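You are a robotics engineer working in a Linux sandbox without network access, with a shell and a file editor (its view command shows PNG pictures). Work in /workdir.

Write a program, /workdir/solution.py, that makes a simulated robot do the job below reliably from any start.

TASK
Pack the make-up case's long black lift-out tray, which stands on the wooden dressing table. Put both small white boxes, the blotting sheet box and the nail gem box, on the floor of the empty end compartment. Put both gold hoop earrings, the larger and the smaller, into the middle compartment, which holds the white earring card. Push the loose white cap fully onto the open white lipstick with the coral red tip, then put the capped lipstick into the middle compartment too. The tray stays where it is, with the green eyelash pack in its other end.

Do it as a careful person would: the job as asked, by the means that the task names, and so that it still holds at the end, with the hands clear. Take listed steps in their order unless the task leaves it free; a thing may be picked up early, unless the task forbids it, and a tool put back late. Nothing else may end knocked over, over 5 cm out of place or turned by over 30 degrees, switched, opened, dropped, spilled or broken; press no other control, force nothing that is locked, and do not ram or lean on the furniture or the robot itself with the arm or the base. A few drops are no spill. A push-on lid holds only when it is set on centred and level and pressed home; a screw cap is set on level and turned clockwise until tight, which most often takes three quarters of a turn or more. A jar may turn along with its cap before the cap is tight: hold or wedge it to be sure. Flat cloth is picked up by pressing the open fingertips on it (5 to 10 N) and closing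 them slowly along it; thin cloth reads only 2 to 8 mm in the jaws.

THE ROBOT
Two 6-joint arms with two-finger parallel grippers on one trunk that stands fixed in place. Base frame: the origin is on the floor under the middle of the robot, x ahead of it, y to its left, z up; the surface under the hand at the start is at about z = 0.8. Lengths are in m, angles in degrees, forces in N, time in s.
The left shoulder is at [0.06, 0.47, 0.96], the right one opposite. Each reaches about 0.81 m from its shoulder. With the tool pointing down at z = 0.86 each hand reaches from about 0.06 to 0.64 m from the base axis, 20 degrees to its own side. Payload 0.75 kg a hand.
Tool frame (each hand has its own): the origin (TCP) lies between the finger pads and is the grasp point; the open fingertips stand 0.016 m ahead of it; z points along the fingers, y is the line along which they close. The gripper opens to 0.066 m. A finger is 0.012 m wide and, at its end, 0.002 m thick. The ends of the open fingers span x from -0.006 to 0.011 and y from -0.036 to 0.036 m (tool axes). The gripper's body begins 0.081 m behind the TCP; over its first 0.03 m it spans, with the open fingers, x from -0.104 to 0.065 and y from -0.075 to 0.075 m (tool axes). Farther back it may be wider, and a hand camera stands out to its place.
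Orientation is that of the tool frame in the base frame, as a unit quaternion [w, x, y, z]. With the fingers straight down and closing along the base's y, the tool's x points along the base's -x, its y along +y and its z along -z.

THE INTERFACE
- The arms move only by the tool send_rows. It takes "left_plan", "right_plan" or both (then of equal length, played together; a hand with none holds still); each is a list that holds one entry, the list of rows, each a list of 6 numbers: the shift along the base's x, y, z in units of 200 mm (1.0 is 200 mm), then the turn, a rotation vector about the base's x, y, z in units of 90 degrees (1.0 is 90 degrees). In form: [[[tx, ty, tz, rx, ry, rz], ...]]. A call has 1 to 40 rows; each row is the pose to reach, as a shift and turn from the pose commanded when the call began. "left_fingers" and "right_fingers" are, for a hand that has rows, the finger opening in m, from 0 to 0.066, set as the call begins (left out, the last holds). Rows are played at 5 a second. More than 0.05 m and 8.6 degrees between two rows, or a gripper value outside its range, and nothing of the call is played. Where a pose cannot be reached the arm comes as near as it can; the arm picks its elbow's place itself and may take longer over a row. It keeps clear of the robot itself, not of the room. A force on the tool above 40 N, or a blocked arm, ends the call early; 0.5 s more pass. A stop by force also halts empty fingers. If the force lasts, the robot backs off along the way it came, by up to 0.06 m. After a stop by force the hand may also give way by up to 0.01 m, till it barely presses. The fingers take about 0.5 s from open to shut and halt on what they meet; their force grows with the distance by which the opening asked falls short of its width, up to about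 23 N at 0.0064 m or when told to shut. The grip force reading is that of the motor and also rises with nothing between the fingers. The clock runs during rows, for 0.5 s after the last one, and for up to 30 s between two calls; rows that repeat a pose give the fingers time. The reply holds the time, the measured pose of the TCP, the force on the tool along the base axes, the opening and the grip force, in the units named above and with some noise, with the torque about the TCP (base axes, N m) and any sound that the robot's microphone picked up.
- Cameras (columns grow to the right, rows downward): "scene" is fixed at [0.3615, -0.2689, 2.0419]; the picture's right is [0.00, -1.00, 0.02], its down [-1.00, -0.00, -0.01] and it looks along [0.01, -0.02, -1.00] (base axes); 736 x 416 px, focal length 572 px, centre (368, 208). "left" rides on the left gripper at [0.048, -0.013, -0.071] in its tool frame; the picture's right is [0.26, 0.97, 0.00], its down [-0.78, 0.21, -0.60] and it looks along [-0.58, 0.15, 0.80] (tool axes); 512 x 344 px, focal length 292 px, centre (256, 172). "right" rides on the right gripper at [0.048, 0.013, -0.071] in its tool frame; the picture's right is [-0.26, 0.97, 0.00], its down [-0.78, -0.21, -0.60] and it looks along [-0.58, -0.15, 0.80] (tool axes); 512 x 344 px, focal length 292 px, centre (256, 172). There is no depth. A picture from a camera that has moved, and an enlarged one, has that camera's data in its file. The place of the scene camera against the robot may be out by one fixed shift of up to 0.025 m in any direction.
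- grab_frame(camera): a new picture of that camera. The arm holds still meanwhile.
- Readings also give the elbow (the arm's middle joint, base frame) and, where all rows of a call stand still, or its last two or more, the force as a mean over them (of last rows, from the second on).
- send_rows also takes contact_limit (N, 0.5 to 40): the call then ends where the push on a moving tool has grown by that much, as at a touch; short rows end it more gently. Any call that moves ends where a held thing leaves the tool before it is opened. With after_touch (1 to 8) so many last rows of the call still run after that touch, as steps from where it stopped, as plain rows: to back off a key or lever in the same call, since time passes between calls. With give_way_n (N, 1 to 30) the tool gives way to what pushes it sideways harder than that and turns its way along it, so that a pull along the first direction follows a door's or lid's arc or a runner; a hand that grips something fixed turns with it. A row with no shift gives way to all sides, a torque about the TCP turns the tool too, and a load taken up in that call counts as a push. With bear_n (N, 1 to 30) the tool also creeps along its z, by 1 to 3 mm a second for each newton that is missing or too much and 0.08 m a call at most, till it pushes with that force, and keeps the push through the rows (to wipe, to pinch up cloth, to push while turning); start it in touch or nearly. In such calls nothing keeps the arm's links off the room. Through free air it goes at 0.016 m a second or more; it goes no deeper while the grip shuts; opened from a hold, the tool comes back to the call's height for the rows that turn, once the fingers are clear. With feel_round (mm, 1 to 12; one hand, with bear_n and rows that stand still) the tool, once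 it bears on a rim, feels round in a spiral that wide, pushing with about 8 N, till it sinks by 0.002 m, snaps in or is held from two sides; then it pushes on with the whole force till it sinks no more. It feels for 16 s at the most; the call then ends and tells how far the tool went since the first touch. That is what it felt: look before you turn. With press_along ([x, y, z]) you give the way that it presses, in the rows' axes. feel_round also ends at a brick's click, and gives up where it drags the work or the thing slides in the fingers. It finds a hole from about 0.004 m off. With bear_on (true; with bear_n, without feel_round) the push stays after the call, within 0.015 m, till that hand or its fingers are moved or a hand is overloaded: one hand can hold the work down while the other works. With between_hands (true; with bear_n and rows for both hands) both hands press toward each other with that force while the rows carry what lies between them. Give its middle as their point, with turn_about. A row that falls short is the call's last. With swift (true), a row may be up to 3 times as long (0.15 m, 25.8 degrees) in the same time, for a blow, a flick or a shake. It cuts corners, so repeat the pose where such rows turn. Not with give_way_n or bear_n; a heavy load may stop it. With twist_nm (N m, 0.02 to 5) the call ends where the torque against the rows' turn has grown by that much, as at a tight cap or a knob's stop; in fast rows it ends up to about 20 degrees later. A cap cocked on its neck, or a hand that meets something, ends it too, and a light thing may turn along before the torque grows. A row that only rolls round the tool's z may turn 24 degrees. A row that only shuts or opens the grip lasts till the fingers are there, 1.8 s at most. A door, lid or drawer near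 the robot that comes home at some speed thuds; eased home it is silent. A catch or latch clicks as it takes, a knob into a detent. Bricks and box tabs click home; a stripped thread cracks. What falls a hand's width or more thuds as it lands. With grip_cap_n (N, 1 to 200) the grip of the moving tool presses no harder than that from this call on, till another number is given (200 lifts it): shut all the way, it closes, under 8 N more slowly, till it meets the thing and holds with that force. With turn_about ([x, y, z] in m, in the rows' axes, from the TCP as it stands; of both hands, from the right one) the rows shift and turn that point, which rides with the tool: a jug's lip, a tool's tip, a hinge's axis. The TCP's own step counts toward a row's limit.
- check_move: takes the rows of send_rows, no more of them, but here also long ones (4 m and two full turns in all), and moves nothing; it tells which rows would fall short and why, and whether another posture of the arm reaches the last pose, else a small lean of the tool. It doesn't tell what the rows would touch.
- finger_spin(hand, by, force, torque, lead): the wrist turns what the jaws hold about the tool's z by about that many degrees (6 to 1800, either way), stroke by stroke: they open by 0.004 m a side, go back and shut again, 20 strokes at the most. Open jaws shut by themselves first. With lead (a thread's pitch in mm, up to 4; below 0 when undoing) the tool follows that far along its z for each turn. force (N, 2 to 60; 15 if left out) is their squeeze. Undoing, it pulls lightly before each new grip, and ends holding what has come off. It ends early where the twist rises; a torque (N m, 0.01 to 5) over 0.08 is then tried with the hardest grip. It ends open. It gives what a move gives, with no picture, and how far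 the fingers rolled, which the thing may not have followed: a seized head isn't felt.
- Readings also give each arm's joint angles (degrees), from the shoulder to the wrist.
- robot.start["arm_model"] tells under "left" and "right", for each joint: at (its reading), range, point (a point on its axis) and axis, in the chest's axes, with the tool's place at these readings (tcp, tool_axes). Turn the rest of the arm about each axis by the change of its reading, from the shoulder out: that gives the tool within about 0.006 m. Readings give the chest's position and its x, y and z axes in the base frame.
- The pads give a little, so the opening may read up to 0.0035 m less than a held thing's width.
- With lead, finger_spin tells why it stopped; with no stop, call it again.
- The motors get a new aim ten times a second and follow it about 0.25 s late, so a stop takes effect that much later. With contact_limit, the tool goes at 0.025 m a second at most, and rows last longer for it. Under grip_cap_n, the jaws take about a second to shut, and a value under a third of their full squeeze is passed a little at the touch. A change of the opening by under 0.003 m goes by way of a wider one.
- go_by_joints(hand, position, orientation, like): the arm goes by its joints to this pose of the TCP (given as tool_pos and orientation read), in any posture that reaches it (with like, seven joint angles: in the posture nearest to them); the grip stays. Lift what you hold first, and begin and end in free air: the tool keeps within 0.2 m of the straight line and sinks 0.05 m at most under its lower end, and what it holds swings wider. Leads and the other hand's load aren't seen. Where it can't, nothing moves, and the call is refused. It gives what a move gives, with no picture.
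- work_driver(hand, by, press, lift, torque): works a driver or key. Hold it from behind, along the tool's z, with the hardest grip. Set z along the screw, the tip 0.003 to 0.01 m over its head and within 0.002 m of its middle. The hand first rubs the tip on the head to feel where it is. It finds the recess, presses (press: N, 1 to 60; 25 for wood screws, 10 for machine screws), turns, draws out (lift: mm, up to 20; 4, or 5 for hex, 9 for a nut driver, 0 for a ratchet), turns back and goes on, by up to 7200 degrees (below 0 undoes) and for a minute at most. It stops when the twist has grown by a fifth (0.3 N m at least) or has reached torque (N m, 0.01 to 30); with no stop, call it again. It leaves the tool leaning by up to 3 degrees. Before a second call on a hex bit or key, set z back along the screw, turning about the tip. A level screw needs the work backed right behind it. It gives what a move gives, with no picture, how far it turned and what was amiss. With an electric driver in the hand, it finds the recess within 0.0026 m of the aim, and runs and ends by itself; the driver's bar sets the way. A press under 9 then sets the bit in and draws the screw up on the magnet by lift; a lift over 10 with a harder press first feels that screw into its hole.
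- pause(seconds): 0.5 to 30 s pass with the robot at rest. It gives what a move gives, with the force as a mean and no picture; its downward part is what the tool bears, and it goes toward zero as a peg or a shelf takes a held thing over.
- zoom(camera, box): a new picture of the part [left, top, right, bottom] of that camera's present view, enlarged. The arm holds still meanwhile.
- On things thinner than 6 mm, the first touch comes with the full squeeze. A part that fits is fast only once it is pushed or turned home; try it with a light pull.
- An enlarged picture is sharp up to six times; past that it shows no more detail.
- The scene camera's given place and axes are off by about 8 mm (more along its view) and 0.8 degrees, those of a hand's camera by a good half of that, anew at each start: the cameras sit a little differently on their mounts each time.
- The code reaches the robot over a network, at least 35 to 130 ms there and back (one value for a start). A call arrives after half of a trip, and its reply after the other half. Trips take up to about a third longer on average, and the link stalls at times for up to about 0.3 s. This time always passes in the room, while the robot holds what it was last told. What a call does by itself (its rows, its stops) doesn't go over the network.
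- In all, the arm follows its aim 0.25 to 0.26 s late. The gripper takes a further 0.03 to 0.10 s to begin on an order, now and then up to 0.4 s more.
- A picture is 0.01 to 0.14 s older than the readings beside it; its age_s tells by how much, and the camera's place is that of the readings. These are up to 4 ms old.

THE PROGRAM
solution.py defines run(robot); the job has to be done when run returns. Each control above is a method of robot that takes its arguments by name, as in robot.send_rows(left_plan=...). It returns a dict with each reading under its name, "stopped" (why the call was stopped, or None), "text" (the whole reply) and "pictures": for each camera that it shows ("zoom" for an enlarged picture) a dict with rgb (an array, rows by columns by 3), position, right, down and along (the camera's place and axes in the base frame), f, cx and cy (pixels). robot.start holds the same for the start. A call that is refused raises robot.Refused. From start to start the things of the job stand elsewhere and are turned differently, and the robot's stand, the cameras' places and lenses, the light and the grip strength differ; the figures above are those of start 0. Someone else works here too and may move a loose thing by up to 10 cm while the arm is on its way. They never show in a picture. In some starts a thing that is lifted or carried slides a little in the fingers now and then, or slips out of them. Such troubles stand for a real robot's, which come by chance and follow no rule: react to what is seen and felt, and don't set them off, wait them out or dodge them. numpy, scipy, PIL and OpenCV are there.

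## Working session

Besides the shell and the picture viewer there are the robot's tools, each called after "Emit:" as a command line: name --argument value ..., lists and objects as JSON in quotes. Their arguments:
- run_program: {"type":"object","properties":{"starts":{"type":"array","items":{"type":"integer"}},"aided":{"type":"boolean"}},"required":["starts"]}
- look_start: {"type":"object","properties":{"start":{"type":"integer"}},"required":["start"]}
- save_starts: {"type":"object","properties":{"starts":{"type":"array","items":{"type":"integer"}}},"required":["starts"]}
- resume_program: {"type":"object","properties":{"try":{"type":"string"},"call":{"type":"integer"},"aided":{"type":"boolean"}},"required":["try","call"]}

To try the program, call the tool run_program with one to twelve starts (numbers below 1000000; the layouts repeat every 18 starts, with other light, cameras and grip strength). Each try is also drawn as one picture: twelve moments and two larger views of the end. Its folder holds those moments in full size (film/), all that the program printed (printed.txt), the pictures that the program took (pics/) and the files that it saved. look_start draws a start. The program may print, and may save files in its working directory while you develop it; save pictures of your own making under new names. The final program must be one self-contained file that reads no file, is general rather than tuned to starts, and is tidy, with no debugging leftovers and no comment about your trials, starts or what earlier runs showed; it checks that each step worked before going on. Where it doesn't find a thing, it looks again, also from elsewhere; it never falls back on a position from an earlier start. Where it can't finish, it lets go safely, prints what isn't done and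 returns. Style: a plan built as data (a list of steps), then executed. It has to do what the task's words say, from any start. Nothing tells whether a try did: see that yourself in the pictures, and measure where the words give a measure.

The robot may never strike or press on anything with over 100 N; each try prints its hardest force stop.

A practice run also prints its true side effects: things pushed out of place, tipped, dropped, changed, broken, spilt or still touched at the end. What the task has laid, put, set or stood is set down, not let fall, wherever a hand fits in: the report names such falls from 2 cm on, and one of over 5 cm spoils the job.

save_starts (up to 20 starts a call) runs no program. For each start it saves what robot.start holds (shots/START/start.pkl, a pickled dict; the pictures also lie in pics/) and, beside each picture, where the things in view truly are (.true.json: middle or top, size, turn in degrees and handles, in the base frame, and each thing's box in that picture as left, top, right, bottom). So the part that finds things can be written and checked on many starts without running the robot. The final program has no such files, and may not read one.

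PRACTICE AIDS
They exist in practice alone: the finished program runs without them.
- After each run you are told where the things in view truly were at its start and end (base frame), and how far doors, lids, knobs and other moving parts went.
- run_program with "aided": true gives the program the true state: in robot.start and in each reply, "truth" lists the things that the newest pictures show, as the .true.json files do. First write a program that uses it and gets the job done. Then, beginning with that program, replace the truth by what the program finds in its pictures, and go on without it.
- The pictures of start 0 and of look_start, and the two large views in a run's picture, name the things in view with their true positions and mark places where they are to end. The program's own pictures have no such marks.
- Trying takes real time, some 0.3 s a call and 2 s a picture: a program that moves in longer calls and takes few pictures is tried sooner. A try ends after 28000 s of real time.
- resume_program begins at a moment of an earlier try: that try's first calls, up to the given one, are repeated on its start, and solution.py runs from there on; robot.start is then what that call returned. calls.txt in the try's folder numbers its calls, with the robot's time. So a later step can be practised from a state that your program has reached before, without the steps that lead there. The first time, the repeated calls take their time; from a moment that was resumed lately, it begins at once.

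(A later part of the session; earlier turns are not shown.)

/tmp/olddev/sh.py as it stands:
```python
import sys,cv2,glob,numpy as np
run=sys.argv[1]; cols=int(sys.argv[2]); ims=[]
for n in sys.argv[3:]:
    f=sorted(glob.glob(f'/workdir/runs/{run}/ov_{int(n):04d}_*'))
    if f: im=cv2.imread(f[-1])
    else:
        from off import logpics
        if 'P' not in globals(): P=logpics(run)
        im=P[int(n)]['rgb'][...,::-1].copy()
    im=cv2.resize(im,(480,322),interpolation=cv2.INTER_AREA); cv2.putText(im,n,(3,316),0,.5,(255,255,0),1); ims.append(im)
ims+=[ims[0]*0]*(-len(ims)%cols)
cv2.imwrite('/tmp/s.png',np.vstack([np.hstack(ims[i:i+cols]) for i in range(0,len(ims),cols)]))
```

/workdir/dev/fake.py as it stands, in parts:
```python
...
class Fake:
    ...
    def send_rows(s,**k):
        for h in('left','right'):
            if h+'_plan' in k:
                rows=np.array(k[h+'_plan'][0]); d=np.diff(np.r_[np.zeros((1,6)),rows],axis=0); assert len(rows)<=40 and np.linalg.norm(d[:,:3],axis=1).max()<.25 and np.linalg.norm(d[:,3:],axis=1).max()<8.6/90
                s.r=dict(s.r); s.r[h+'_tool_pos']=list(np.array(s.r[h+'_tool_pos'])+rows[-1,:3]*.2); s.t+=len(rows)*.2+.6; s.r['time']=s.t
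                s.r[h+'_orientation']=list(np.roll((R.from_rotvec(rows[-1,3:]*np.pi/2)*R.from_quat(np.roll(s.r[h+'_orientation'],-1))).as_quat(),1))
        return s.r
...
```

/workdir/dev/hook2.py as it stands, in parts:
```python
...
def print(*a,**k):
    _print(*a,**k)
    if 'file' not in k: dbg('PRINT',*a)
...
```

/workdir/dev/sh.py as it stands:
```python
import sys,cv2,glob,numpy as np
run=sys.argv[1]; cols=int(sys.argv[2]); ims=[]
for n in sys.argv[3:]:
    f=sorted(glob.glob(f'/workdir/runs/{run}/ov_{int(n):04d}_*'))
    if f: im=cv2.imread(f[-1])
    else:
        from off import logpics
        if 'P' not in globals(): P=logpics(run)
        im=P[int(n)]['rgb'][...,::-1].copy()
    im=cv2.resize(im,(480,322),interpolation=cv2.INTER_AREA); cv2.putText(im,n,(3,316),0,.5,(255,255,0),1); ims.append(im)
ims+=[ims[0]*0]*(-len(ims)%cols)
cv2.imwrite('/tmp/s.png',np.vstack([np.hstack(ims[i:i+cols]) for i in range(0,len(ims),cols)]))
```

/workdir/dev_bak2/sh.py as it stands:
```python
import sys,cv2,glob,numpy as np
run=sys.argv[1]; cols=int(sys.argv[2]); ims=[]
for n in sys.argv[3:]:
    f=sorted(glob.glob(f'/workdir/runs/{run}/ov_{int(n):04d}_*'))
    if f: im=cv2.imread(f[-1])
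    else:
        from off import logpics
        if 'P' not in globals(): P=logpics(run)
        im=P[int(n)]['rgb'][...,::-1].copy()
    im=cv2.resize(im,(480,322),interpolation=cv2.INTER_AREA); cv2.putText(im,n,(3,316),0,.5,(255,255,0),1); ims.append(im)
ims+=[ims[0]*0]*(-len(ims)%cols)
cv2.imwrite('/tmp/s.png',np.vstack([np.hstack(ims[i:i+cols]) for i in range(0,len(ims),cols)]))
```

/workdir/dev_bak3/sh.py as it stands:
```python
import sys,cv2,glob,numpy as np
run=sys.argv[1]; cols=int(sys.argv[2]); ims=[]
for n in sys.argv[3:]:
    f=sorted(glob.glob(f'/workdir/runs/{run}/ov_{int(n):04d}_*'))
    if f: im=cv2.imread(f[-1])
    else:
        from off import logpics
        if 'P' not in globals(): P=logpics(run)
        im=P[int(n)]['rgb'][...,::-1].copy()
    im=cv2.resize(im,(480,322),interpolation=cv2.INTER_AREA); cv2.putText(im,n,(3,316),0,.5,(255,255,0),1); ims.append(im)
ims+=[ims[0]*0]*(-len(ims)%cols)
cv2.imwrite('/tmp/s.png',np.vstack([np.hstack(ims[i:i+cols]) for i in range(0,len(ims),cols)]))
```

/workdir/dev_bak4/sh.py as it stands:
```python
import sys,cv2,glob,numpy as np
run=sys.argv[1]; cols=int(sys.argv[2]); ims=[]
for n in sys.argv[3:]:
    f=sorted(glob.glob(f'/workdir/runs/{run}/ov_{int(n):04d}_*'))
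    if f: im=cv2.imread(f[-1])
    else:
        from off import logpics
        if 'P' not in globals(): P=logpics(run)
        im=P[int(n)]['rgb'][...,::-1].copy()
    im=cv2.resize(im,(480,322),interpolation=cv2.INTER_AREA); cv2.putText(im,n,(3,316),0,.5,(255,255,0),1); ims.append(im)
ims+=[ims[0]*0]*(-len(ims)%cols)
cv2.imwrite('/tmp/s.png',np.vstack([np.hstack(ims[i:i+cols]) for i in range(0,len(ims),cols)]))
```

```bash
cd /workdir/runs; for s in 31 32 41 37; do echo "######## $s"; grep "INJECT\|hold .* hoop\|search_tumbled\|let_go\|lower\|PRINT\|  choose .* hoop" 020_start$s/debug.txt | awk '/choose first hoop/{f=1} /hold cap/{f=0} f' | grep -v PRINT | cut -c1-130 | sed 's/array.*//' ; done | head -190
```

```text
######## 31
[149 233]   choose first hoop ('left', 'lean 15', 
[159 248]     lower [ 0.4 -0.4  3.7] [-0.  -0.1 -0. ] z 801.0 F [-8.8, 9.6, 5.6]
[161 251]   hold first hoop 0.0025 err [ 1.7  0.8 -2.1] tyaw -15 yaw 90 ttilt 2 tilt 2 vs 0
[164 255] INJECT [-29.3  44.5  60. ]
[164 255]   hold first hoop 0.0 err [ 5.1  1.6 95.7] tyaw -16 yaw 88 ttilt 1 tilt 1 vs 0
[173 272] search_tumbled first hoop
[183 298]   choose first hoop ('right', 'lean 5', 
[193 322]     lower [0.6 0.2 5.1] [ 0.4 -0.3 -0.2] z 804.4 F [-0.8, 0.8, 11.0]
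[195 325]   hold first hoop 0.0036 err [-1.8  0.4 -3.2] tyaw -16 yaw 124 ttilt 2 tilt 2 vs 3
[198 329] INJECT [120.8 -47.8  60. ]
[198 329]   hold first hoop 0.0 err [-3.3  0.3 63.1] tyaw -85 yaw 58 ttilt 34 tilt 34 vs 1
[206 339] search_tumbled first hoop
[215 356]   choose first hoop ('right', 'lean 15', 
[224 377]     lower [-0.2  0.1 -0.1] [-0.   0.3 -0.2] z 837.9 F [1.7, 1.6, 6.4]
[226 380]   hold first hoop 0.0042 err [-4.6 -0.3 -0.6] tyaw -81 yaw 12 ttilt 33 tilt 33 vs 34
[227 383]   hold first hoop 0.0042 err [-1.2 -0.8 -2. ] tyaw -33 yaw 58 ttilt 2 tilt 2 vs 0
[234 392]     lower [-0.7  1.2  1.1] [ 0.1  0.1 -0. ] z 805.1 F [0.4, 3.2, 7.8]
[234 392]   hold first hoop 0.0042 err [-1.3 -1.4 -1.4] tyaw -33 yaw 58 ttilt 2 tilt 2 vs 0
[234 392] let_go right
[241 402]   choose second hoop ('right', 'lean 0', 
[250 413]     lower [ 1.7 -0.7  6.4] [-0.  -0.5  0.3] z 802.4 F [5.9, -0.3, 10.1]
[252 416]   hold second hoop 0.0036 err [-4.3 -1.1 -1. ] tyaw -22 yaw 15 ttilt 1 tilt 1 vs 1
[255 423] INJECT [ -4.1 -34.4  60. ]
[255 423]   hold second hoop 0.0 err [-1.9  0.5 96.1] tyaw 21 yaw 58 ttilt 4 tilt 4 vs 0
[266 440] search_tumbled second hoop
[274 452]   choose second hoop ('right', 'lean 10', 
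[283 473]     lower [-0.3  0.8  0.3] [ 0.  -0.   0.3] z 804.7 F [1.4, 2.8, 5.7]
[285 476]   hold second hoop 0.004 err [-0.8  1.1 -0.4] tyaw 22 yaw 45 ttilt 4 tilt 4 vs 5
[288 480] INJECT [110.   17.8  60. ]
[288 480]   hold second hoop 0.0 err [-3.   0.3 80.3] tyaw 35 yaw 58 ttilt 10 tilt 10 vs 0
[297 490] search_tumbled second hoop
[306 507]   choose second hoop ('right', 'lean 5', 
[316 534]     lower [0.3 0.1 2.4] [ 0.2 -0.2  0.1] z 822.9 F [1.0, 0.4, 10.2]
[318 536]   hold second hoop 0.0029 err [-2.   2.6  0.8] tyaw 29 yaw 72 ttilt 9 tilt 9 vs 10
[319 538]   hold second hoop 0.0029 err [-0.9  1.7 -0.2] tyaw 15 yaw 58 ttilt 2 tilt 0 vs 0
[327 548]     lower [0.4 1.1 3. ] [ 0.3 -0.2 -0.1] z 807.8 F [2.5, 4.7, 12.6]
[327 548]   hold second hoop 0.0027 err [0.1 1.6 0.6] tyaw 15 yaw 58 ttilt 2 tilt 0 vs 0
[327 548] let_go right
[345 569]     lower [-0.6 -0.3  0.1] [ 0.3 -0.1 -0.3] z 824.1 F [1.5, 1.6, 7.1]
[353 580]     lower [0.3 0.2 1. ] [-0.1 -0.   0.3] z 898.9 F [0.4, -1.2, 7.8]
[359 587]     lower [0.6 0.1 1.7] [-0.  -0.2 -0.1] z 850.1 F [0.6, -0.9, 13.4]
[373 607]     lower [-0.5  0.9  0.4] [ 0.2 -0.  -0. ] z 851.8 F [1.4, 2.2, 6.4]
[373 607] let_go right
######## 32
[155 250]   choose first hoop ('left', 'lean 10', 
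[164 264]     lower [-0.1 -0.5  4.3] [-0.1 -0.3  0. ] z 801.1 F [0.9, 0.8, 8.8]
[166 268]   hold first hoop 0.004 err [ 2.2  2.6 -0.6] tyaw 91 yaw 61 ttilt 0 tilt 0 vs 0
[169 272] INJECT [-96.9  -1.5  60. ]
[169 272]   hold first hoop 0.0 err [ 3.5  1.3 72.1] tyaw 44 yaw 15 ttilt 0 tilt 0 vs 0
[176 284] search_tumbled first hoop
[184 300]   choose first hoop ('left', 'lean 10', 
[193 319]     lower [ 0.2 -0.3  4.1] [-0.   0.1  0.1] z 825.3 F [-2.6, 2.6, 6.0]
[195 323]   hold first hoop 0.0026 err [ 1.6  2.  -2.3] tyaw 43 yaw -62 ttilt 2 tilt 2 vs 1
[198 327] INJECT [-73.7  41.1  60. ]
[198 327]   hold first hoop 0.0 err [ 5.  -0.1 58.4] tyaw 35 yaw -60 ttilt 31 tilt 31 vs 0
[206 342] search_tumbled first hoop
[214 357]   choose first hoop ('left', 'lean 20', 
[222 379]     lower [-0.6  0.2  0.3] [-0.2  0.  -0.2] z 835.8 F [3.5, -3.4, 5.3]
[224 382]   hold first hoop 0.0026 err [ 1.7 -1.8 -1.8] tyaw 38 yaw -95 ttilt 32 tilt 32 vs 30
[225 385]   hold first hoop 0.0026 err [-0.3  0.1 -3.3] tyaw -46 yaw 180 ttilt 4 tilt 4 vs 1
[232 394]     lower [-0.1  0.2  0.7] [-0.1 -0.2  0.2] z 805.3 F [0.7, -0.6, 5.7]
[232 394]   hold first hoop 0.0026 err [ 0.4  0.3 -2.6] tyaw -46 yaw -180 ttilt 4 tilt 4 vs 0
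[232 394] let_go left
[240 410]   choose second hoop ('right', 'lean 0', 
[249 421]     lower [0.7 0.8 3.2] [ 0.3 -0.1 -0.2] z 799.2 F [5.1, 2.0, 12.5]
[251 424]   hold second hoop 0.004 err [-0.9 -1.3 -1.5] tyaw -104 yaw 15 ttilt 1 tilt 1 vs 1
[254 430] INJECT [21.2 59.3 60. ]
[254 430]   hold second hoop 0.0 err [36.8  0.8 91.2] tyaw -4 yaw -60 ttilt 180 tilt 180 vs 1
[265 448] search_tumbled second hoop
[273 465]   choose second hoop ('right', 'lean 0', 
[281 486]     lower [0.4 0.1 0.5] [ 0.1 -0.2 -0.2] z 803.8 F [2.6, 3.7, 7.0]
[283 489]   hold second hoop 0.0043 err [-0.8  0.7 -3. ] tyaw -4 yaw 76 ttilt 176 tilt 1 vs 1
[286 492] INJECT [ 4.   1.1 60. ]
[286 492]   hold second hoop 0.0 err [-8.9  9.  85.1] tyaw -169 yaw 60 ttilt 156 tilt 0 vs 0
[300 518] search_tumbled second hoop
[309 534]   choose second hoop ('right', 'lean 10', 
[317 552]     lower [-0.3  1.   0.6] [0.2 0.1 0. ] z 815.9 F [2.5, 3.6, 6.5]
[319 555]   hold second hoop 0.003 err [ 2.1  1.5 -4.8] tyaw -177 yaw 27 ttilt 157 tilt 0 vs 24
[320 558]   hold second hoop 0.003 err [ 0.1  2.5 -5.3] tyaw -117 yaw 90 ttilt 173 tilt 173 vs 1
[328 568]     lower [1.  2.9 6.2] [ 0.5 -0.6 -0.2] z 809.7 F [2.6, 2.1, 6.5]
[328 568]   hold second hoop 0.003 err [ 0.7  2.6 -8.8] tyaw -117 yaw 90 ttilt 175 tilt 175 vs 1
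[328 568] let_go right
[346 592]     lower [ 0.5 -0.  -0.5] [-0.3 -0.  -0.2] z 823.5 F [2.2, 2.1, 6.0]
[355 608]     lower [-0.1  0.2  0.2] [ 0.3  0.1 -0.4] z 899.3 F [-0.2, 0.3, 5.2]
[361 616]     lower [0.5 0.1 0.6] [-0.  -0.2 -0.1] z 849.9 F [4.0, 0.2, 7.7]
[380 644]     lower [-0.   0.5  0.7] [ 0.1 -0.2  0.2] z 852.9 F [3.9, 4.0, 8.0]
[380 644] let_go right
######## 41
[157 246]   choose first hoop ('right', 'lean 0', 
[166 257]     lower [-0.9 -1.3  4.1] [-0.3  0.3 -0. ] z 800.1 F [-5.7, -2.0, 14.0]
[168 260]   hold first hoop 0.0023 err [-8.3 -1.4 -1.4] tyaw -105 yaw -1 ttilt 0 tilt 0 vs 0
[171 266] INJECT [51.8 -4.9 60. ]
[171 266]   hold first hoop 0.0 err [-1.6 -6.9 70.3] tyaw -18 yaw 59 ttilt 68 tilt 68 vs 1
[179 278] search_tumbled first hoop
[188 295]   choose first hoop ('right', 'lean 30', 
[196 314]     lower [ 0.9 -0.2 -0.1] [ 0.1  0.  -0. ] z 827.6 F [0.5, 2.3, 5.3]
[198 317]   hold first hoop 0.0023 err [-2.  -1.9 -1.5] tyaw -13 yaw 83 ttilt 77 tilt 77 vs 68
[201 323] INJECT [-35.7 -40.2  60. ]
[201 323]   hold first hoop 0.0 err [-5.3  3.6 94. ] tyaw 42 yaw 179 ttilt 1 tilt 1 vs 1
[210 342] search_tumbled first hoop
[221 368]   choose first hoop ('right', 'lean 0', 
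[230 392]     lower [-0.4 -0.4  0.5] [-0.3  0.3 -0.1] z 803.0 F [-8.8, -12.9, 3.7]
[232 395]   hold first hoop 0.0023 err [-2.4 -3.1  1.4] tyaw 42 yaw 87 ttilt 1 tilt 1 vs 1
[233 399]   hold first hoop 0.0023 err [-3.  -2.2  1.6] tyaw -90 yaw -46 ttilt 1 tilt 1 vs 1
[240 408]     lower [0.4 0.3 0.3] [-0.1 -0.2  0.2] z 803.9 F [2.4, 0.9, 6.6]
[240 408]   hold first hoop 0.0023 err [-3.  -2.7  2. ] tyaw -90 yaw -45 ttilt 2 tilt 2 vs 0
[240 408] let_go right
[248 420]   choose second hoop ('left', 'lean 25', 
[257 433]     lower [ 1.5 -0.9  5. ] [-0.9 -0.   0.6] z 803.2 F [7.1, -4.2, 9.2]
[259 436]   hold second hoop 0.0023 err [ -3.9 -12.8  -0.3] tyaw 104 yaw -120 ttilt 4 tilt 4 vs 1
[262 441] INJECT [-12.8 -35.1  60. ]
[262 441]   hold second hoop 0.0 err [  0.8 -11.7  97.1] tyaw 149 yaw -76 ttilt 1 tilt 1 vs 1
[272 458] search_tumbled second hoop
[280 471]   choose second hoop ('right', 'lean 0', 
[288 491]     lower [0.5 0.1 2.9] [-0.  -0.1  0.2] z 802.3 F [1.2, 1.5, 14.9]
[290 494]   hold second hoop 0.0038 err [-2.3 -2.4 -2.6] tyaw 159 yaw 33 ttilt 0 tilt 0 vs 1
[293 499] INJECT [142.7  21.4  60. ]
[293 499]   hold second hoop 0.0 err [-4.5 -1.8 81.7] tyaw 80 yaw -46 ttilt 10 tilt 10 vs 1
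[304 518] search_tumbled second hoop
[312 531]   choose second hoop ('right', 'lean 5', 
[320 551]     lower [0.9 0.8 2.8] [ 0.3  0.1 -0.2] z 821.9 F [-2.7, -1.8, 9.1]
[322 554]   hold second hoop 0.0035 err [-2.9 -3.4 -1.6] tyaw 85 yaw 73 ttilt 7 tilt 7 vs 10
[323 556]   hold second hoop 0.0032 err [-1.2 -3.5 -0.6] tyaw 71 yaw 59 ttilt 3 tilt 3 vs 1
[330 564]     lower [0.6 0.1 1.4] [-0.1 -0.2  0.2] z 806.9 F [2.2, 2.5, 6.3]
[330 564]   hold second hoop 0.0032 err [-1.4 -4.4 -0.9] tyaw 72 yaw 60 ttilt 3 tilt 3 vs 0
[330 564] let_go right
[348 584]     lower [0.3 0.8 0.2] [-0.1 -0.3  0.3] z 824.2 F [1.6, 0.3, 7.5]
[356 594]     lower [-0.6 -0.4 -1.4] [ 0.1 -0.1 -0.2] z 897.7 F [0.1, 1.2, 6.4]
[367 608]     lower [0.9 1.  1.3] [ 0.4 -0.1  0. ] z 851.0 F [1.4, 0.4, 10.4]
[381 627]     lower [ 1.3 -0.6 -0.1] [-0.2  0.3 -0.1] z 852.6 F [1.1, 3.5, 7.8]
[381 627] let_go right
######## 37
[139 234]   choose first hoop ('right', 'lean 0', 
[158 262]   choose first hoop ('right', 'lean 0', 
[166 273]     lower [0.6 0.  2.7] [ 0.2  0.  -0.4] z 798.7 F [1.9, 0.9, 11.4]
[168 276]   hold first hoop 0.004 err [ 2.5  2.  -1.5] tyaw -81 yaw 14 ttilt 0 tilt 0 vs 0
[171 281] INJECT [125.4  62.2  60. ]
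[171 281]   hold first hoop 0.0 err [ 0.1  0.5 58.8] tyaw -64 yaw 52 ttilt 61 tilt 61 vs 0
[179 292] search_tumbled first hoop
[188 310]   choose first hoop ('left', 'lean 25', 
[197 335]     lower [0.5 0.1 2.3] [-0.3 -0.2  0.3] z 858.9 F [0.1, -3.3, 6.7]
[199 338]   hold first hoop 0.0031 err [1.  2.8 0.3] tyaw -56 yaw -124 ttilt 55 tilt 55 vs 60
[202 344] INJECT [ 55.9 -60.   60. ]
[202 344]   hold first hoop 0.0 err [-2.7  2.5 50.9] tyaw 32 yaw -68 ttilt 4 tilt 4 vs 1
[209 352] search_tumbled first hoop
[216 361]   choose first hoop ('right', 'lean 0', 
[224 385]     lower [ 0.2 -0.2 -0.3] [-0.1 -0.3  0.3] z 847.1 F [2.2, 1.8, 5.7]
[226 388]   hold first hoop 0.0041 err [-0.4 -0.4 -0.6] tyaw 31 yaw -25 ttilt 5 tilt 5 vs 3
[227 392]   hold first hoop 0.0041 err [-1.1  1.3 -0.6] tyaw 152 yaw 96 ttilt 3 tilt 3 vs 1
[234 400]     lower [0.1 0.  2.2] [-0.  -0.1  0.1] z 804.3 F [-2.2, -4.1, 7.8]
[234 400]   hold first hoop 0.0041 err [-2.1  1.  -1.1] tyaw 153 yaw 96 ttilt 3 tilt 3 vs 0
[234 400] let_go right
[242 414]   choose second hoop ('left', 'lean 0', 
[250 424]     lower [ 2.4 -0.7  3. ] [-0.2 -0.5 -0.1] z 799.0 F [1.3, -1.5, 7.1]
[252 427]   hold second hoop 0.0024 err [-5.6  2.4 -0.8] tyaw -91 yaw -15 ttilt 0 tilt 0 vs 0
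[255 432] INJECT [ 31.3 -31.7  60. ]
[255 432]   hold second hoop 0.0 err [-2.2  0.9 95.1] tyaw -122 yaw -54 ttilt 0 tilt 0 vs 0
[264 443] search_tumbled second hoop
[271 456]   choose second hoop ('left', 'lean 0', 
[281 479]     lower [ 0.5 -0.3  3.7] [-0.2  0.1 -0.3] z 803.5 F [-0.5, 1.0, 10.7]
[283 482]   hold second hoop 0.0041 err [-2.3 -0.3 -1. ] tyaw -120 yaw -29 ttilt 1 tilt 1 vs 1
[286 486] INJECT [ 93.5 -26.2  60. ]
[286 486]   hold second hoop 0.0 err [-2.1 -3.5 79.6] tyaw -67 yaw 21 ttilt 31 tilt 31 vs 1
[297 504] search_tumbled second hoop
[307 526]   choose second hoop ('left', 'lean 0', 
[317 551]     lower [-0.3  1.1 -0.3] [ 0.   0.2 -0. ] z 827.9 F [-4.7, 10.1, 3.8]
[319 554]   hold second hoop 0.0038 err [-0.6  0.8 -2.4] tyaw -68 yaw -3 ttilt 30 tilt 30 vs 30
[320 557]   hold second hoop 0.0038 err [-0.9  1.7 -2.9] tyaw -106 yaw -39 ttilt 1 tilt 0 vs 1
[327 565]     lower [ 0.3 -0.5  1.1] [-0.3 -0.2 -0. ] z 804.5 F [2.3, -2.7, 5.7]
[327 565]   hold second hoop 0.0037 err [-1.2  1.4 -2.3] tyaw -106 yaw -39 ttilt 0 tilt 0 vs 0
[327 565] let_go left
[346 589]     lower [-0.3 -0.7  0.2] [ 0.   0.1 -0.4] z 824.2 F [1.0, 2.4, 5.7]
[354 599]     lower [-0.4  0.1 -0.2] [ 0.1 -0.3  0.2] z 898.6 F [0.4, 1.3, 7.3]
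[360 607]     lower [0.1 0.3 1.5] [ 0.2 -0.1 -0.3] z 850.4 F [1.0, 2.1, 12.6]
[374 626]     lower [ 0.8 -0.1  1.7] [-0.1 -0.3  0.1] z 853.6 F [0.7, 1.6, 6.7]
[374 626] let_go right
```

```bash
cd /workdir/dev; sed -n '/^\[254 /,/^\[336 /p' ../runs/020_start32/debug.txt | grep -v "  in \|obs .* box\|search \(first\|second\) box\|sightings .* box\|=== done\|STEP p.* box" | cut -c1-200; python sh.py 020_start32 4 263 273 276 279 293 298 309 311 314 333 2>&1 | tail -1
```

```text
[254 430]     fingers 0 -> 0.0 25.2 z 899.0
[254 430] INJECT [21.2 59.3 60. ]
[254 430]   hold second hoop 0.0 err [36.8  0.8 91.2] tyaw -4 yaw -60 ttilt 180 tilt 180 vs 1
[254 430] TROUBLE in put_in_tray the second hoop isn't in the hand
[254 430] PRINT While trying to put the second hoop into the middle compartment: the second hoop isn't in the hand.
[254 430] recover
[255 432]     fingers 0.066 -> 0.066 0.0 z 898.8
[262 443] === STEP put the first hoop into the middle compartment
[262 443] search first hoop
[265 448]   sightings first hoop right [('1.12/1.00', 396.0, -54.0, 803.0), ('1.11/1.00', 396.0, -64.0, 811.0)]
[265 448]   obs right first hoop OK 1.08/1.00 moved [ 0.1  0.1 -0. ] at [396.1 -53.4 803. ] err [ 1.1 -0.4 -1.3] tyaw -50 yaw -0 ttilt 0 lean 0
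[265 448] === STEP put the second hoop into the middle compartment
[265 448] search second hoop
[265 448] search_tumbled second hoop
[273 465]   obs right second hoop OK 1.03/0.81 moved [ 0.5 -0.3  1.5] at [397.3 -64.  806. ] err [ 0.3 -0.1 -2.3] tyaw -4 yaw -88 ttilt 180 lean 3
[273 465]   obs left second hoop OK 1.01/1.00 moved [-0.5  0.2  1. ] at [397.3 -63.7 807. ] err [ 0.3  0.3 -1.4] tyaw -4 yaw -89 ttilt 180 lean 1
[273 465]   obs right second hoop OK 1.08/0.81 moved [-0.  -0.2 -0.8] at [397.  -63.7 806.2] err [ 0.   0.3 -2.1] tyaw -4 yaw -89 ttilt 180 lean 2
[273 465] put_in_tray second hoop  
[273 465]   choose second hoop ('right', 'lean 0', array([ 53.82,  53.64,  59.95,  -1.45,  67.15, -21.86]))
[273 465] pick_up second hoop 
[275 478]   obs right second hoop OK 1.18/1.00 moved [-0.3  0.1  0.4] at [397.1 -63.4 806.6] err [ 0.1  0.6 -1.7] tyaw -4 yaw -89 ttilt 180 lean 1
[276 480]     fingers 0.022 -> 0.0215 0.0 z 900.2
[278 482]   obs right second hoop OK 1.07/0.81 moved [-0.1 -0.2  0.7] at [396.7 -63.3 807.3] err [-0.3  0.7 -1.1] tyaw -4 yaw -89 ttilt 180 lean 1
[281 486]     lower [0.4 0.1 0.5] [ 0.1 -0.2 -0.2] z 803.8 F [2.6, 3.7, 7.0]
[282 487]     fingers 0 -> 0.004 33.2 z 803.8
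[283 489]   hold second hoop 0.0043 err [-0.8  0.7 -3. ] tyaw -4 yaw 76 ttilt 176 tilt 1 vs 1
[285 491]     fingers 0.02 -> 0.0201 0.1 z 896.9
[286 492]     fingers 0 -> 0.0 24.8 z 897.0
[286 492] INJECT [ 4.   1.1 60. ]
[286 492]   hold second hoop 0.0 err [-8.9  9.  85.1] tyaw -169 yaw 60 ttilt 156 tilt 0 vs 0
[286 492] TROUBLE in put_in_tray the second hoop isn't in the hand
[286 492] PRINT While trying to put the second hoop into the middle compartment: the second hoop isn't in the hand.
[286 492] recover
[287 494]     fingers 0.066 -> 0.0657 0.0 z 896.6
[294 505] === STEP put the first hoop into the middle compartment
[294 505] search first hoop
[297 513]   sightings first hoop right [('1.19/0.96', 355.0, -27.0, 808.0), ('0.96/1.00', 382.0, -52.0, 815.0)]
[300 518]   sightings first hoop left [('1.16/1.00', 354.0, -23.0, 808.0), ('0.45/1.00', 386.0, -57.0, 801.0), ('0.35/0.55', 335.0, -76.0, 803.0)]
[300 518]   obs left first hoop OK 1.17/1.00 moved [ 1.8 -0.7  0. ] at [356.  -24.1 803. ] err [ 1.   1.9 -1.3] tyaw -169 yaw -0 ttilt 0 lean 0
[300 518] === STEP put the second hoop into the middle compartment
[300 518] search second hoop
[300 518] search_tumbled second hoop
[309 534]   obs right second hoop OK 1.14/1.00 moved [0.7 0.3 0.4] at [383.  -51.4 811.7] err [ 1.8  1.4 -3.7] tyaw -169 yaw -137 ttilt 156 lean 28
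[309 534]   obs right second hoop OK 1.25/0.71 moved [-0.2 -0.7  0.8] at [382.4 -51.1 812.6] err [ 1.2  1.6 -2.8] tyaw -169 yaw -137 ttilt 156 lean 25
[309 534] put_in_tray second hoop  
[309 534]   choose second hoop ('right', 'lean 10', array([52.93, 46.2 , 72.83,  7.53, 45.71, 17.96]))
[309 534] pick_up second hoop 
[311 544]   obs right second hoop OK 0.82/0.75 moved [0.1 0.2 0.9] at [382.2 -51.6 813.3] err [ 1.1  1.2 -2.1] tyaw -169 yaw -137 ttilt 156 lean 25
[312 546]     fingers 0.022 -> 0.0215 0.0 z 911.8
[314 548]   obs right second hoop OK 0.90/0.80 moved [-0.1 -0.  -0. ] at [382.3 -51.5 813.3] err [ 1.2  1.3 -2.1] tyaw -169 yaw -137 ttilt 156 lean 24
[317 552]     lower [-0.3  1.   0.6] [0.2 0.1 0. ] z 815.9 F [2.5, 3.6, 6.5]
[318 553]     fingers 0 -> 0.0033 32.9 z 814.6
[319 555]   hold second hoop 0.003 err [ 2.1  1.5 -4.8] tyaw -177 yaw 27 ttilt 157 tilt 0 vs 24
[320 558]   hold second hoop 0.003 err [ 0.1  2.5 -5.3] tyaw -117 yaw 90 ttilt 173 tilt 173 vs 1
[321 559]     settle [-0.4  0.6 -0.3] [ 0.2 -0.3  0.5] z 864.1 F [3.4, 3.5, 6.2]
[328 568]     lower [1.  2.9 6.2] [ 0.5 -0.6 -0.2] z 809.7 F [2.6, 2.1, 6.5]
[328 568]   hold second hoop 0.003 err [ 0.7  2.6 -8.8] tyaw -117 yaw 90 ttilt 175 tilt 175 vs 1
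[328 568] let_go right
[329 569]     fingers 0.014 -> 0.0139 0.0 z 809.6
[331 572]     fingers 0.066 -> 0.0657 0.1 z 905.6
[331 572] search second hoop
[333 574]   sightings second hoop right [('0.80/1.00', 390.0, -56.0, 813.0), ('0.22/0.77', 345.0, -20.0, 801.0)]
[333 574]   obs right second hoop OK 1.03/1.00 moved [1.7 4.3 0. ] at [391.7 -52.1 803. ] err [  1.7   5.9 -12.3] tyaw -138 yaw -0 ttilt 157 lean 0
[333 574] === STEP push the cap onto the lipstick
[333 574] search lipstick
[335 577]   sightings lipstick right [('1.05/1.00', 471.0, -266.0, 800.0), ('0.25/1.00', 459.0, -272.0, 801.0), ('0.17/1.00', 527.0, -234.0, 801.0)]
[335 577]   obs right lipstick OK 1.05/1.00 moved [ 0. -0.  0.] at [ 470.9 -266.2  800. ] err [-2.1 -1.2  0.5] tyaw -73 yaw 0 ttilt 0 lean 0
[335 577] search cap
[337 580]   sightings cap right [('0.98/1.00', 320.0, -250.0, 800.0), ('0.33/1.00', 440.0, -261.0, 799.0), ('0.22/0.76', 435.0, -210.0, 799.0)]
[337 580]   obs right cap OK 0.97/1.00 moved [-0.1 -0.   0. ] at [ 319.5 -250.2  800. ] err [-0.5 -0.2  0.3] tyaw -90 yaw -0 ttilt 0 lean 0
[337 580]   choose cap ('right', 'lean 10', array([ 45.05,  27.24, 103.55,  -8.45,  56.61, -39.84]))
[337 580] pick_up cap 
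[339 584]   obs right cap OK 0.87/1.00 moved [-0.1  1.   0.1] at [ 318.3 -250.   800. ] err [-1.7  0.   0.3] tyaw -90 yaw -0 ttilt 0 lean 0
[340 585]     fingers 0.045 -> 0.0449 0.1 z 919.8
[342 587]   obs right cap OK 0.95/1.00 moved [-0.   0.5  0.3] at [ 317.5 -250.   800. ] err [-2.5 -0.   0.3] tyaw -90 yaw -0 ttilt 0 lean 0
[346 592]     lower [ 0.5 -0.  -0.5] [-0.3 -0.  -0.2] z 823.5 F [2.2, 2.1, 6.0]
[347 593]     fingers 0 -> 0.0198 33.3 z 822.6
[348 595]   hold cap 0.0198 err [-2.3 -0.4 -0.1] tyaw -90 yaw 90 ttilt 1 tilt 1 vs 1
[351 602]   obs right lipstick OK 0.95/1.00 moved [ 0.4 -0.2  0. ] at [ 469.2 -266.9  800. ] err [-3.8 -1.9  0.5] tyaw -73 yaw 0 ttilt 0 lean 0
[351 602]   hold cap 0.0198 err [-3.6 -1.4  0. ] tyaw 90 yaw -90 ttilt 1 tilt 1 vs 1
[352 602]   held cap 0.79/0.52 slid [-0.6 -0.1  1.3] [-0.1 -0.3  0.1] open 0.0198 | nominal err [-3.6 -2.4  0. ] tyaw 90 yaw -90 ttilt 1 tilt 1 vs 1
[355 608]     lower [-0.1  0.2  0.2] [ 0.3  0.1 -0.4] z 899.3 F [-0.2, 0.3, 5.2]
[355 608]   hold cap 0.0198 err [-2.9 -1.7 -1.5] tyaw 90 yaw -90 ttilt 1 tilt 1 vs 0
[356 608]   held cap 0.81/0.52 slid [ 0.2 -0.1 -0.2] [0.3 0.2 0. ] open 0.0198 | nominal err [-2.9 -1.7 -1.5] tyaw 90 yaw -90 ttilt 1 tilt 1 vs 0
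[356 608]     settle [-0.1  0.4  0.5] [ 0.5  0.3 -0.4] z 899.3 F [-0.2, 0.3, 5.2]
[361 616]     lower [0.5 0.1 0.6] [-0.  -0.2 -0.1] z 849.9 F [4.0, 0.2, 7.7]
[362 619] SOUND heard: snap
[362 619]     press 12 [ 469.4 -267.6  848.4] F [-0.2, -0.8, 7.4]
[365 622]   obs right lipstick NO 0.00/1.00 moved [-0. -0. -0.] at [ 469.2 -266.9  800. ] err [ -3.8  30.1 -72.5] tyaw -73 yaw 0 ttilt 1 lean 0
[367 624]   obs right lipstick NO 0.00/1.00 moved [ 0. -0.  0.] at [ 469.2 -266.9  800. ] err [ 31.2  -1.9 -71.5] tyaw -73 yaw 0 ttilt 1 lean 0
[367 624] === STEP put the capped lipstick into the middle compartment
[367 624] put_in_tray lipstick  
[368 629]   hold lipstick 0.0198 err [-1.3 -0.3  3.3] tyaw 61 yaw 45 ttilt 2 tilt 2 vs 1
[374 636]     settle [ 1.   1.6 -0.8] [ 0.2 -0.4  0.5] z 912.4 F [-5.7, -7.7, 0.0]
[380 644]     lower [-0.   0.5  0.7] [ 0.1 -0.2  0.2] z 852.9 F [3.9, 4.0, 8.0]
[380 644]   hold lipstick 0.0198 err [-1.6  0.7  3.2] tyaw 62 yaw 45 ttilt 1 tilt 1 vs 0
[380 644] let_go right
[381 646]     fingers 0.04 -> 0.0399 0.1 z 853.0
[383 649]     fingers 0.066 -> 0.0657 0.0 z 951.9
[383 649] search lipstick
[385 651]   sightings lipstick right [('0.99/1.00', 332.0, -66.0, 803.0), ('0.46/1.00', 240.0, -43.0, 801.0), ('0.22/1.00', 373.0, 7.0, 803.0)]
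[385 651]   obs right lipstick OK 0.99/1.00 moved [-0.3 -0.3  0. ] at [331.4 -66.2 803. ] err [-1.6 -0.2  3.6] tyaw 62 yaw -0 ttilt 0 lean 0
[385 651] recover
[392 662] === STEP put the first hoop into the middle compartment
[392 662] search first hoop
[395 668]   sightings first hoop right [('0.98/1.00', 353.0, -27.0, 808.0)]
[395 668]   obs right first hoop OK 0.99/1.00 moved [1.2 1.5 0. ] at [354.  -25.1 803. ] err [-1.   0.9 -1.3] tyaw -169 yaw -0 ttilt 0 lean 0
[395 668] === STEP put the second hoop into the middle compartment
[395 668] search second hoop
[397 671]   sightings second hoop right [('0.80/1.00', 389.0, -56.0, 810.0), ('0.65/1.00', 392.0, -53.0, 810.0)]
[397 671]   obs right second hoop OK 0.88/1.00 moved [2.  2.8 0. ] at [391.3 -53.6 803. ] err [  1.3   4.4 -12.3] tyaw -138 yaw -0 ttilt 157 lean 0
[397 671] === STEP push the cap onto the lipstick
[397 671] search lipstick
[399 674]   sightings lipstick right [('0.93/1.00', 332.0, -65.0, 803.0), ('0.28/1.00', 416.0, -87.0, 801.0), ('0.24/0.95', 296.0, 58.0, 803.0)]
[399 674]   obs right lipstick OK 0.93/1.00 moved [-0.2 -0.3  0. ] at [331.6 -65.7 803. ] err [-1.4  0.3  3.6] tyaw 62 yaw -0 ttilt 0 lean 0
[399 674] === STEP put the capped lipstick into the middle compartment
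[399 674] search lipstick
[401 676]   sightings lipstick right [('0.85/1.00', 331.0, -66.0, 804.0)]
[401 676]   obs right lipstick OK 0.88/1.00 moved [-0.2 -0.9  0.1] at [331.1 -66.9 803. ] err [-1.9 -0.9  3.6] tyaw 62 yaw -0 ttilt 0 lean 0
[401 676] recover
[402 679] PRINT The tray is packed.
[402 679] cpu 109.54378888400001
KeyError: 263
```

View /tmp/s.png

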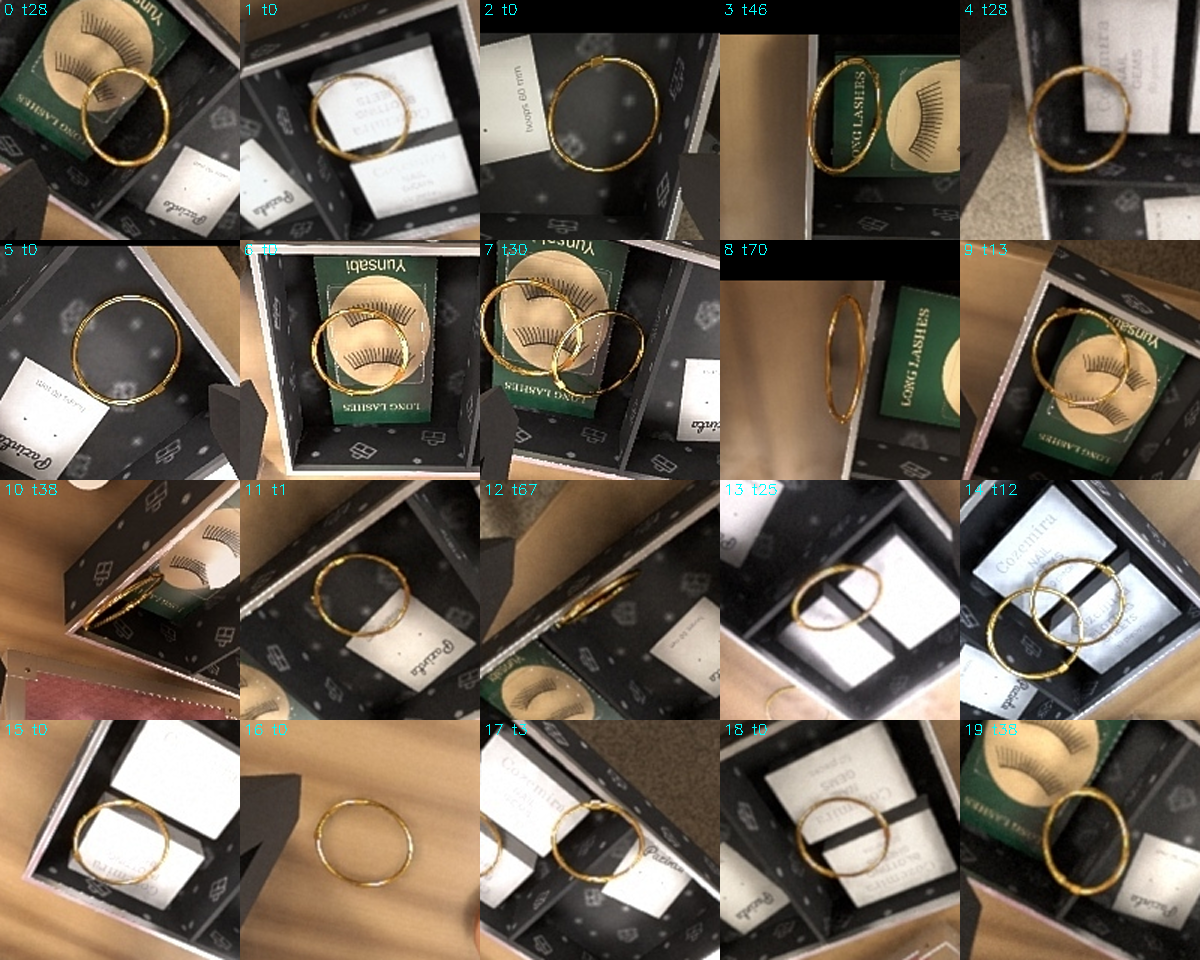

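```bash
cd /workdir/dev; rm /tmp/s.png; python sh.py 020_start32 3 265 273 278 297 300 309 314 333 397 2>&1 | tail -1
```

```text
(no output)
```

View /tmp/s.png

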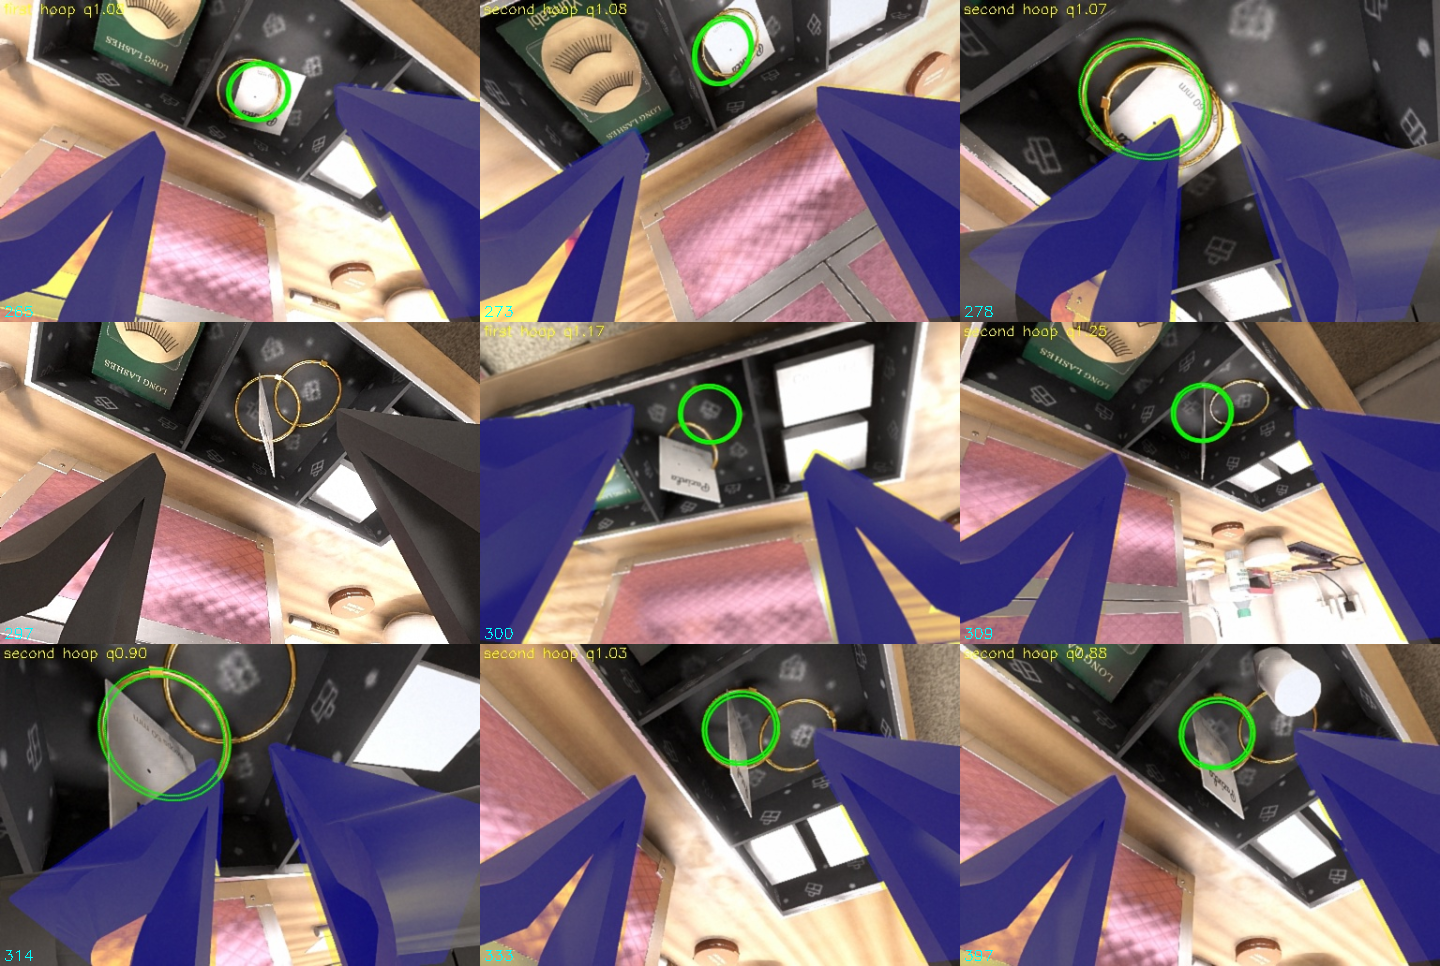

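```bash
cd /workdir/runs/020_start31; sed -n '228,240p' calls.txt | cut -c1-200; cp /workdir/solution.py /tmp/inj_solution.py
cat > /workdir/solution.py <<'E'
import numpy as np
def run(robot):
    z=lambda *v:[[[0,0,h/0.2,0,0,0] for h in v]]
    r=robot.send_rows(right_plan=z(-0.002,-0.004,-0.005)); print(r['right_tool_pos'],r['right_contact_force'],r['right_opening'])
    r=robot.send_rows(right_plan=z(0),right_fingers=0.014)
    r=robot.send_rows(right_plan=z(0.01,0.03,0.06,0.09,0.1,0.1))
E
```

```text
228 384.2 s send_rows
229 385.4 s send_rows
230 386.5 s send_rows
231 387.9 s send_rows
232 389.1 s send_rows
233 390.3 s send_rows
234 391.5 s send_rows
235 392.4 s send_rows
236 394.5 s send_rows
237 395.6 s send_rows
238 397.3 s send_rows
239 397.4 s grab_frame
240 402.1 s send_rows
```

Emit:
resume_program --try "020_start31" --call 234 --aided true

```text
start 31: the program ran to its end; ended at 395 s after 3 calls; force stops 0; side effects: hoop was dropped, not set down; hoop earring was let fall 6 cm into its place; picture: runs/021_start31/film.png
truly, at the start (base frame, m): blotting sheet box middle [0.319, 0.188, 0.811], turned -11.0 degrees; lift-out tray card compartment top [0.35, 0.039, 0.803], turned -91.0 degrees; nail gem box middle [0.427, 0.18, 0.811], turned -178.0 degrees; hoop earring middle [0.614, -0.471, 0.802], turned -24.0 degrees; lift-out tray jewellery compartment top [0.347, -0.08, 0.803], turned -91.0 degrees; hoop earring middle [0.498, 0.017, 0.802], turned -12.0 degrees; lipstick middle [0.35, -0.501, 0.833], turned 129.0 degrees; lift-out tray middle [0.347, -0.08, 0.826], turned -91.0 degrees; earring card middle [0.375, -0.081, 0.803], turned -77.0 degrees; lipstick cap middle [0.32, -0.35, 0.823], turned -90.0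 degrees; false eyelash pack middle [0.344, -0.199, 0.812], turned -89.0 degrees; make-up case left latch middle [0.582, -0.184, 1.267], turned to -0.0 degrees (shut 0.0, open 120.0); bronzer compact lid middle [0.59, 0.15, 0.813], turned to -0.0 degrees (shut 0.0, open 120.0); bronzer compact middle [0.59, 0.15, 0.804], turned -90.0 degrees; make-up case plain lid middle [0.722, -0.279, 1.139], turned to -0.0 degrees (shut 0.0, open 92.0); make-up case upper plain-side tray middle [0.722, -0.243, 1.045], slid to 0.0 (shut 0.0, open 0.115)
truly, at the end (base frame, m): blotting sheet box middle [0.389, 0.036, 0.814], turned -91.0 degrees; lift-out tray card compartment top [0.346, 0.034, 0.803], turned -91.0 degrees; nail gem box middle [0.326, 0.035, 0.814], turned 89.0 degrees; hoop earring middle [0.614, -0.471, 0.802], turned -24.0 degrees; lift-out tray jewellery compartment top [0.343, -0.085, 0.803], turned -91.0 degrees; hoop earring middle [0.369, -0.071, 0.805], turned -31.0 degrees; lipstick middle [0.35, -0.501, 0.833], turned 129.0 degrees; lift-out tray middle [0.343, -0.085, 0.826], turned -91.0 degrees; earring card middle [0.372, -0.088, 0.803], turned -75.0 degrees; false eyelash pack middle [0.341, -0.204, 0.812], turned -89.0 degrees; lipstick cap middle [0.32, -0.35, 0.823], turned -90.0 degrees; bronzer compact lid middle [0.59, 0.15, 0.813], turned to -0.0 degrees (shut 0.0, open 120.0); bronzer compact middle [0.59, 0.15, 0.804], turned -90.0 degrees; brow gel cap middle [0.68, 0.141, 0.808], turned 90.0 degrees; make-up case middle [0.722, -0.182, 0.965], turned 0.0 degrees; brow gel middle [0.68, 0.161, 0.808], turned 90.0 degrees
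truly, parts that move: make-up case left latch turns from 0 (shut) to 120 (open) degrees: -0 at the start, -0 to -0 on the way, -0 at the end; bronzer compact lid turns from 0 (shut) to 120 (open) degrees: -0 at the start, -0 to -0 on the way, -0 at the end; make-up case plain lid turns from 0 (shut) to 92 (open) degrees: -0 at the start, -0 to -0 on the way, -0 at the end; make-up case upper plain-side tray slides from 0 (shut) to 115 (open) mm: 0 at the start, 0 to 0 on the way, 0 at the end; make-up case handle lid turns from 0 (shut) to 92 (open) degrees: -0 at the start, -0 to -0 on the way, -0 at the end
[0.3452, -0.0434, 0.8192] [0.2, 1.0, 11.5] 0.0042
```

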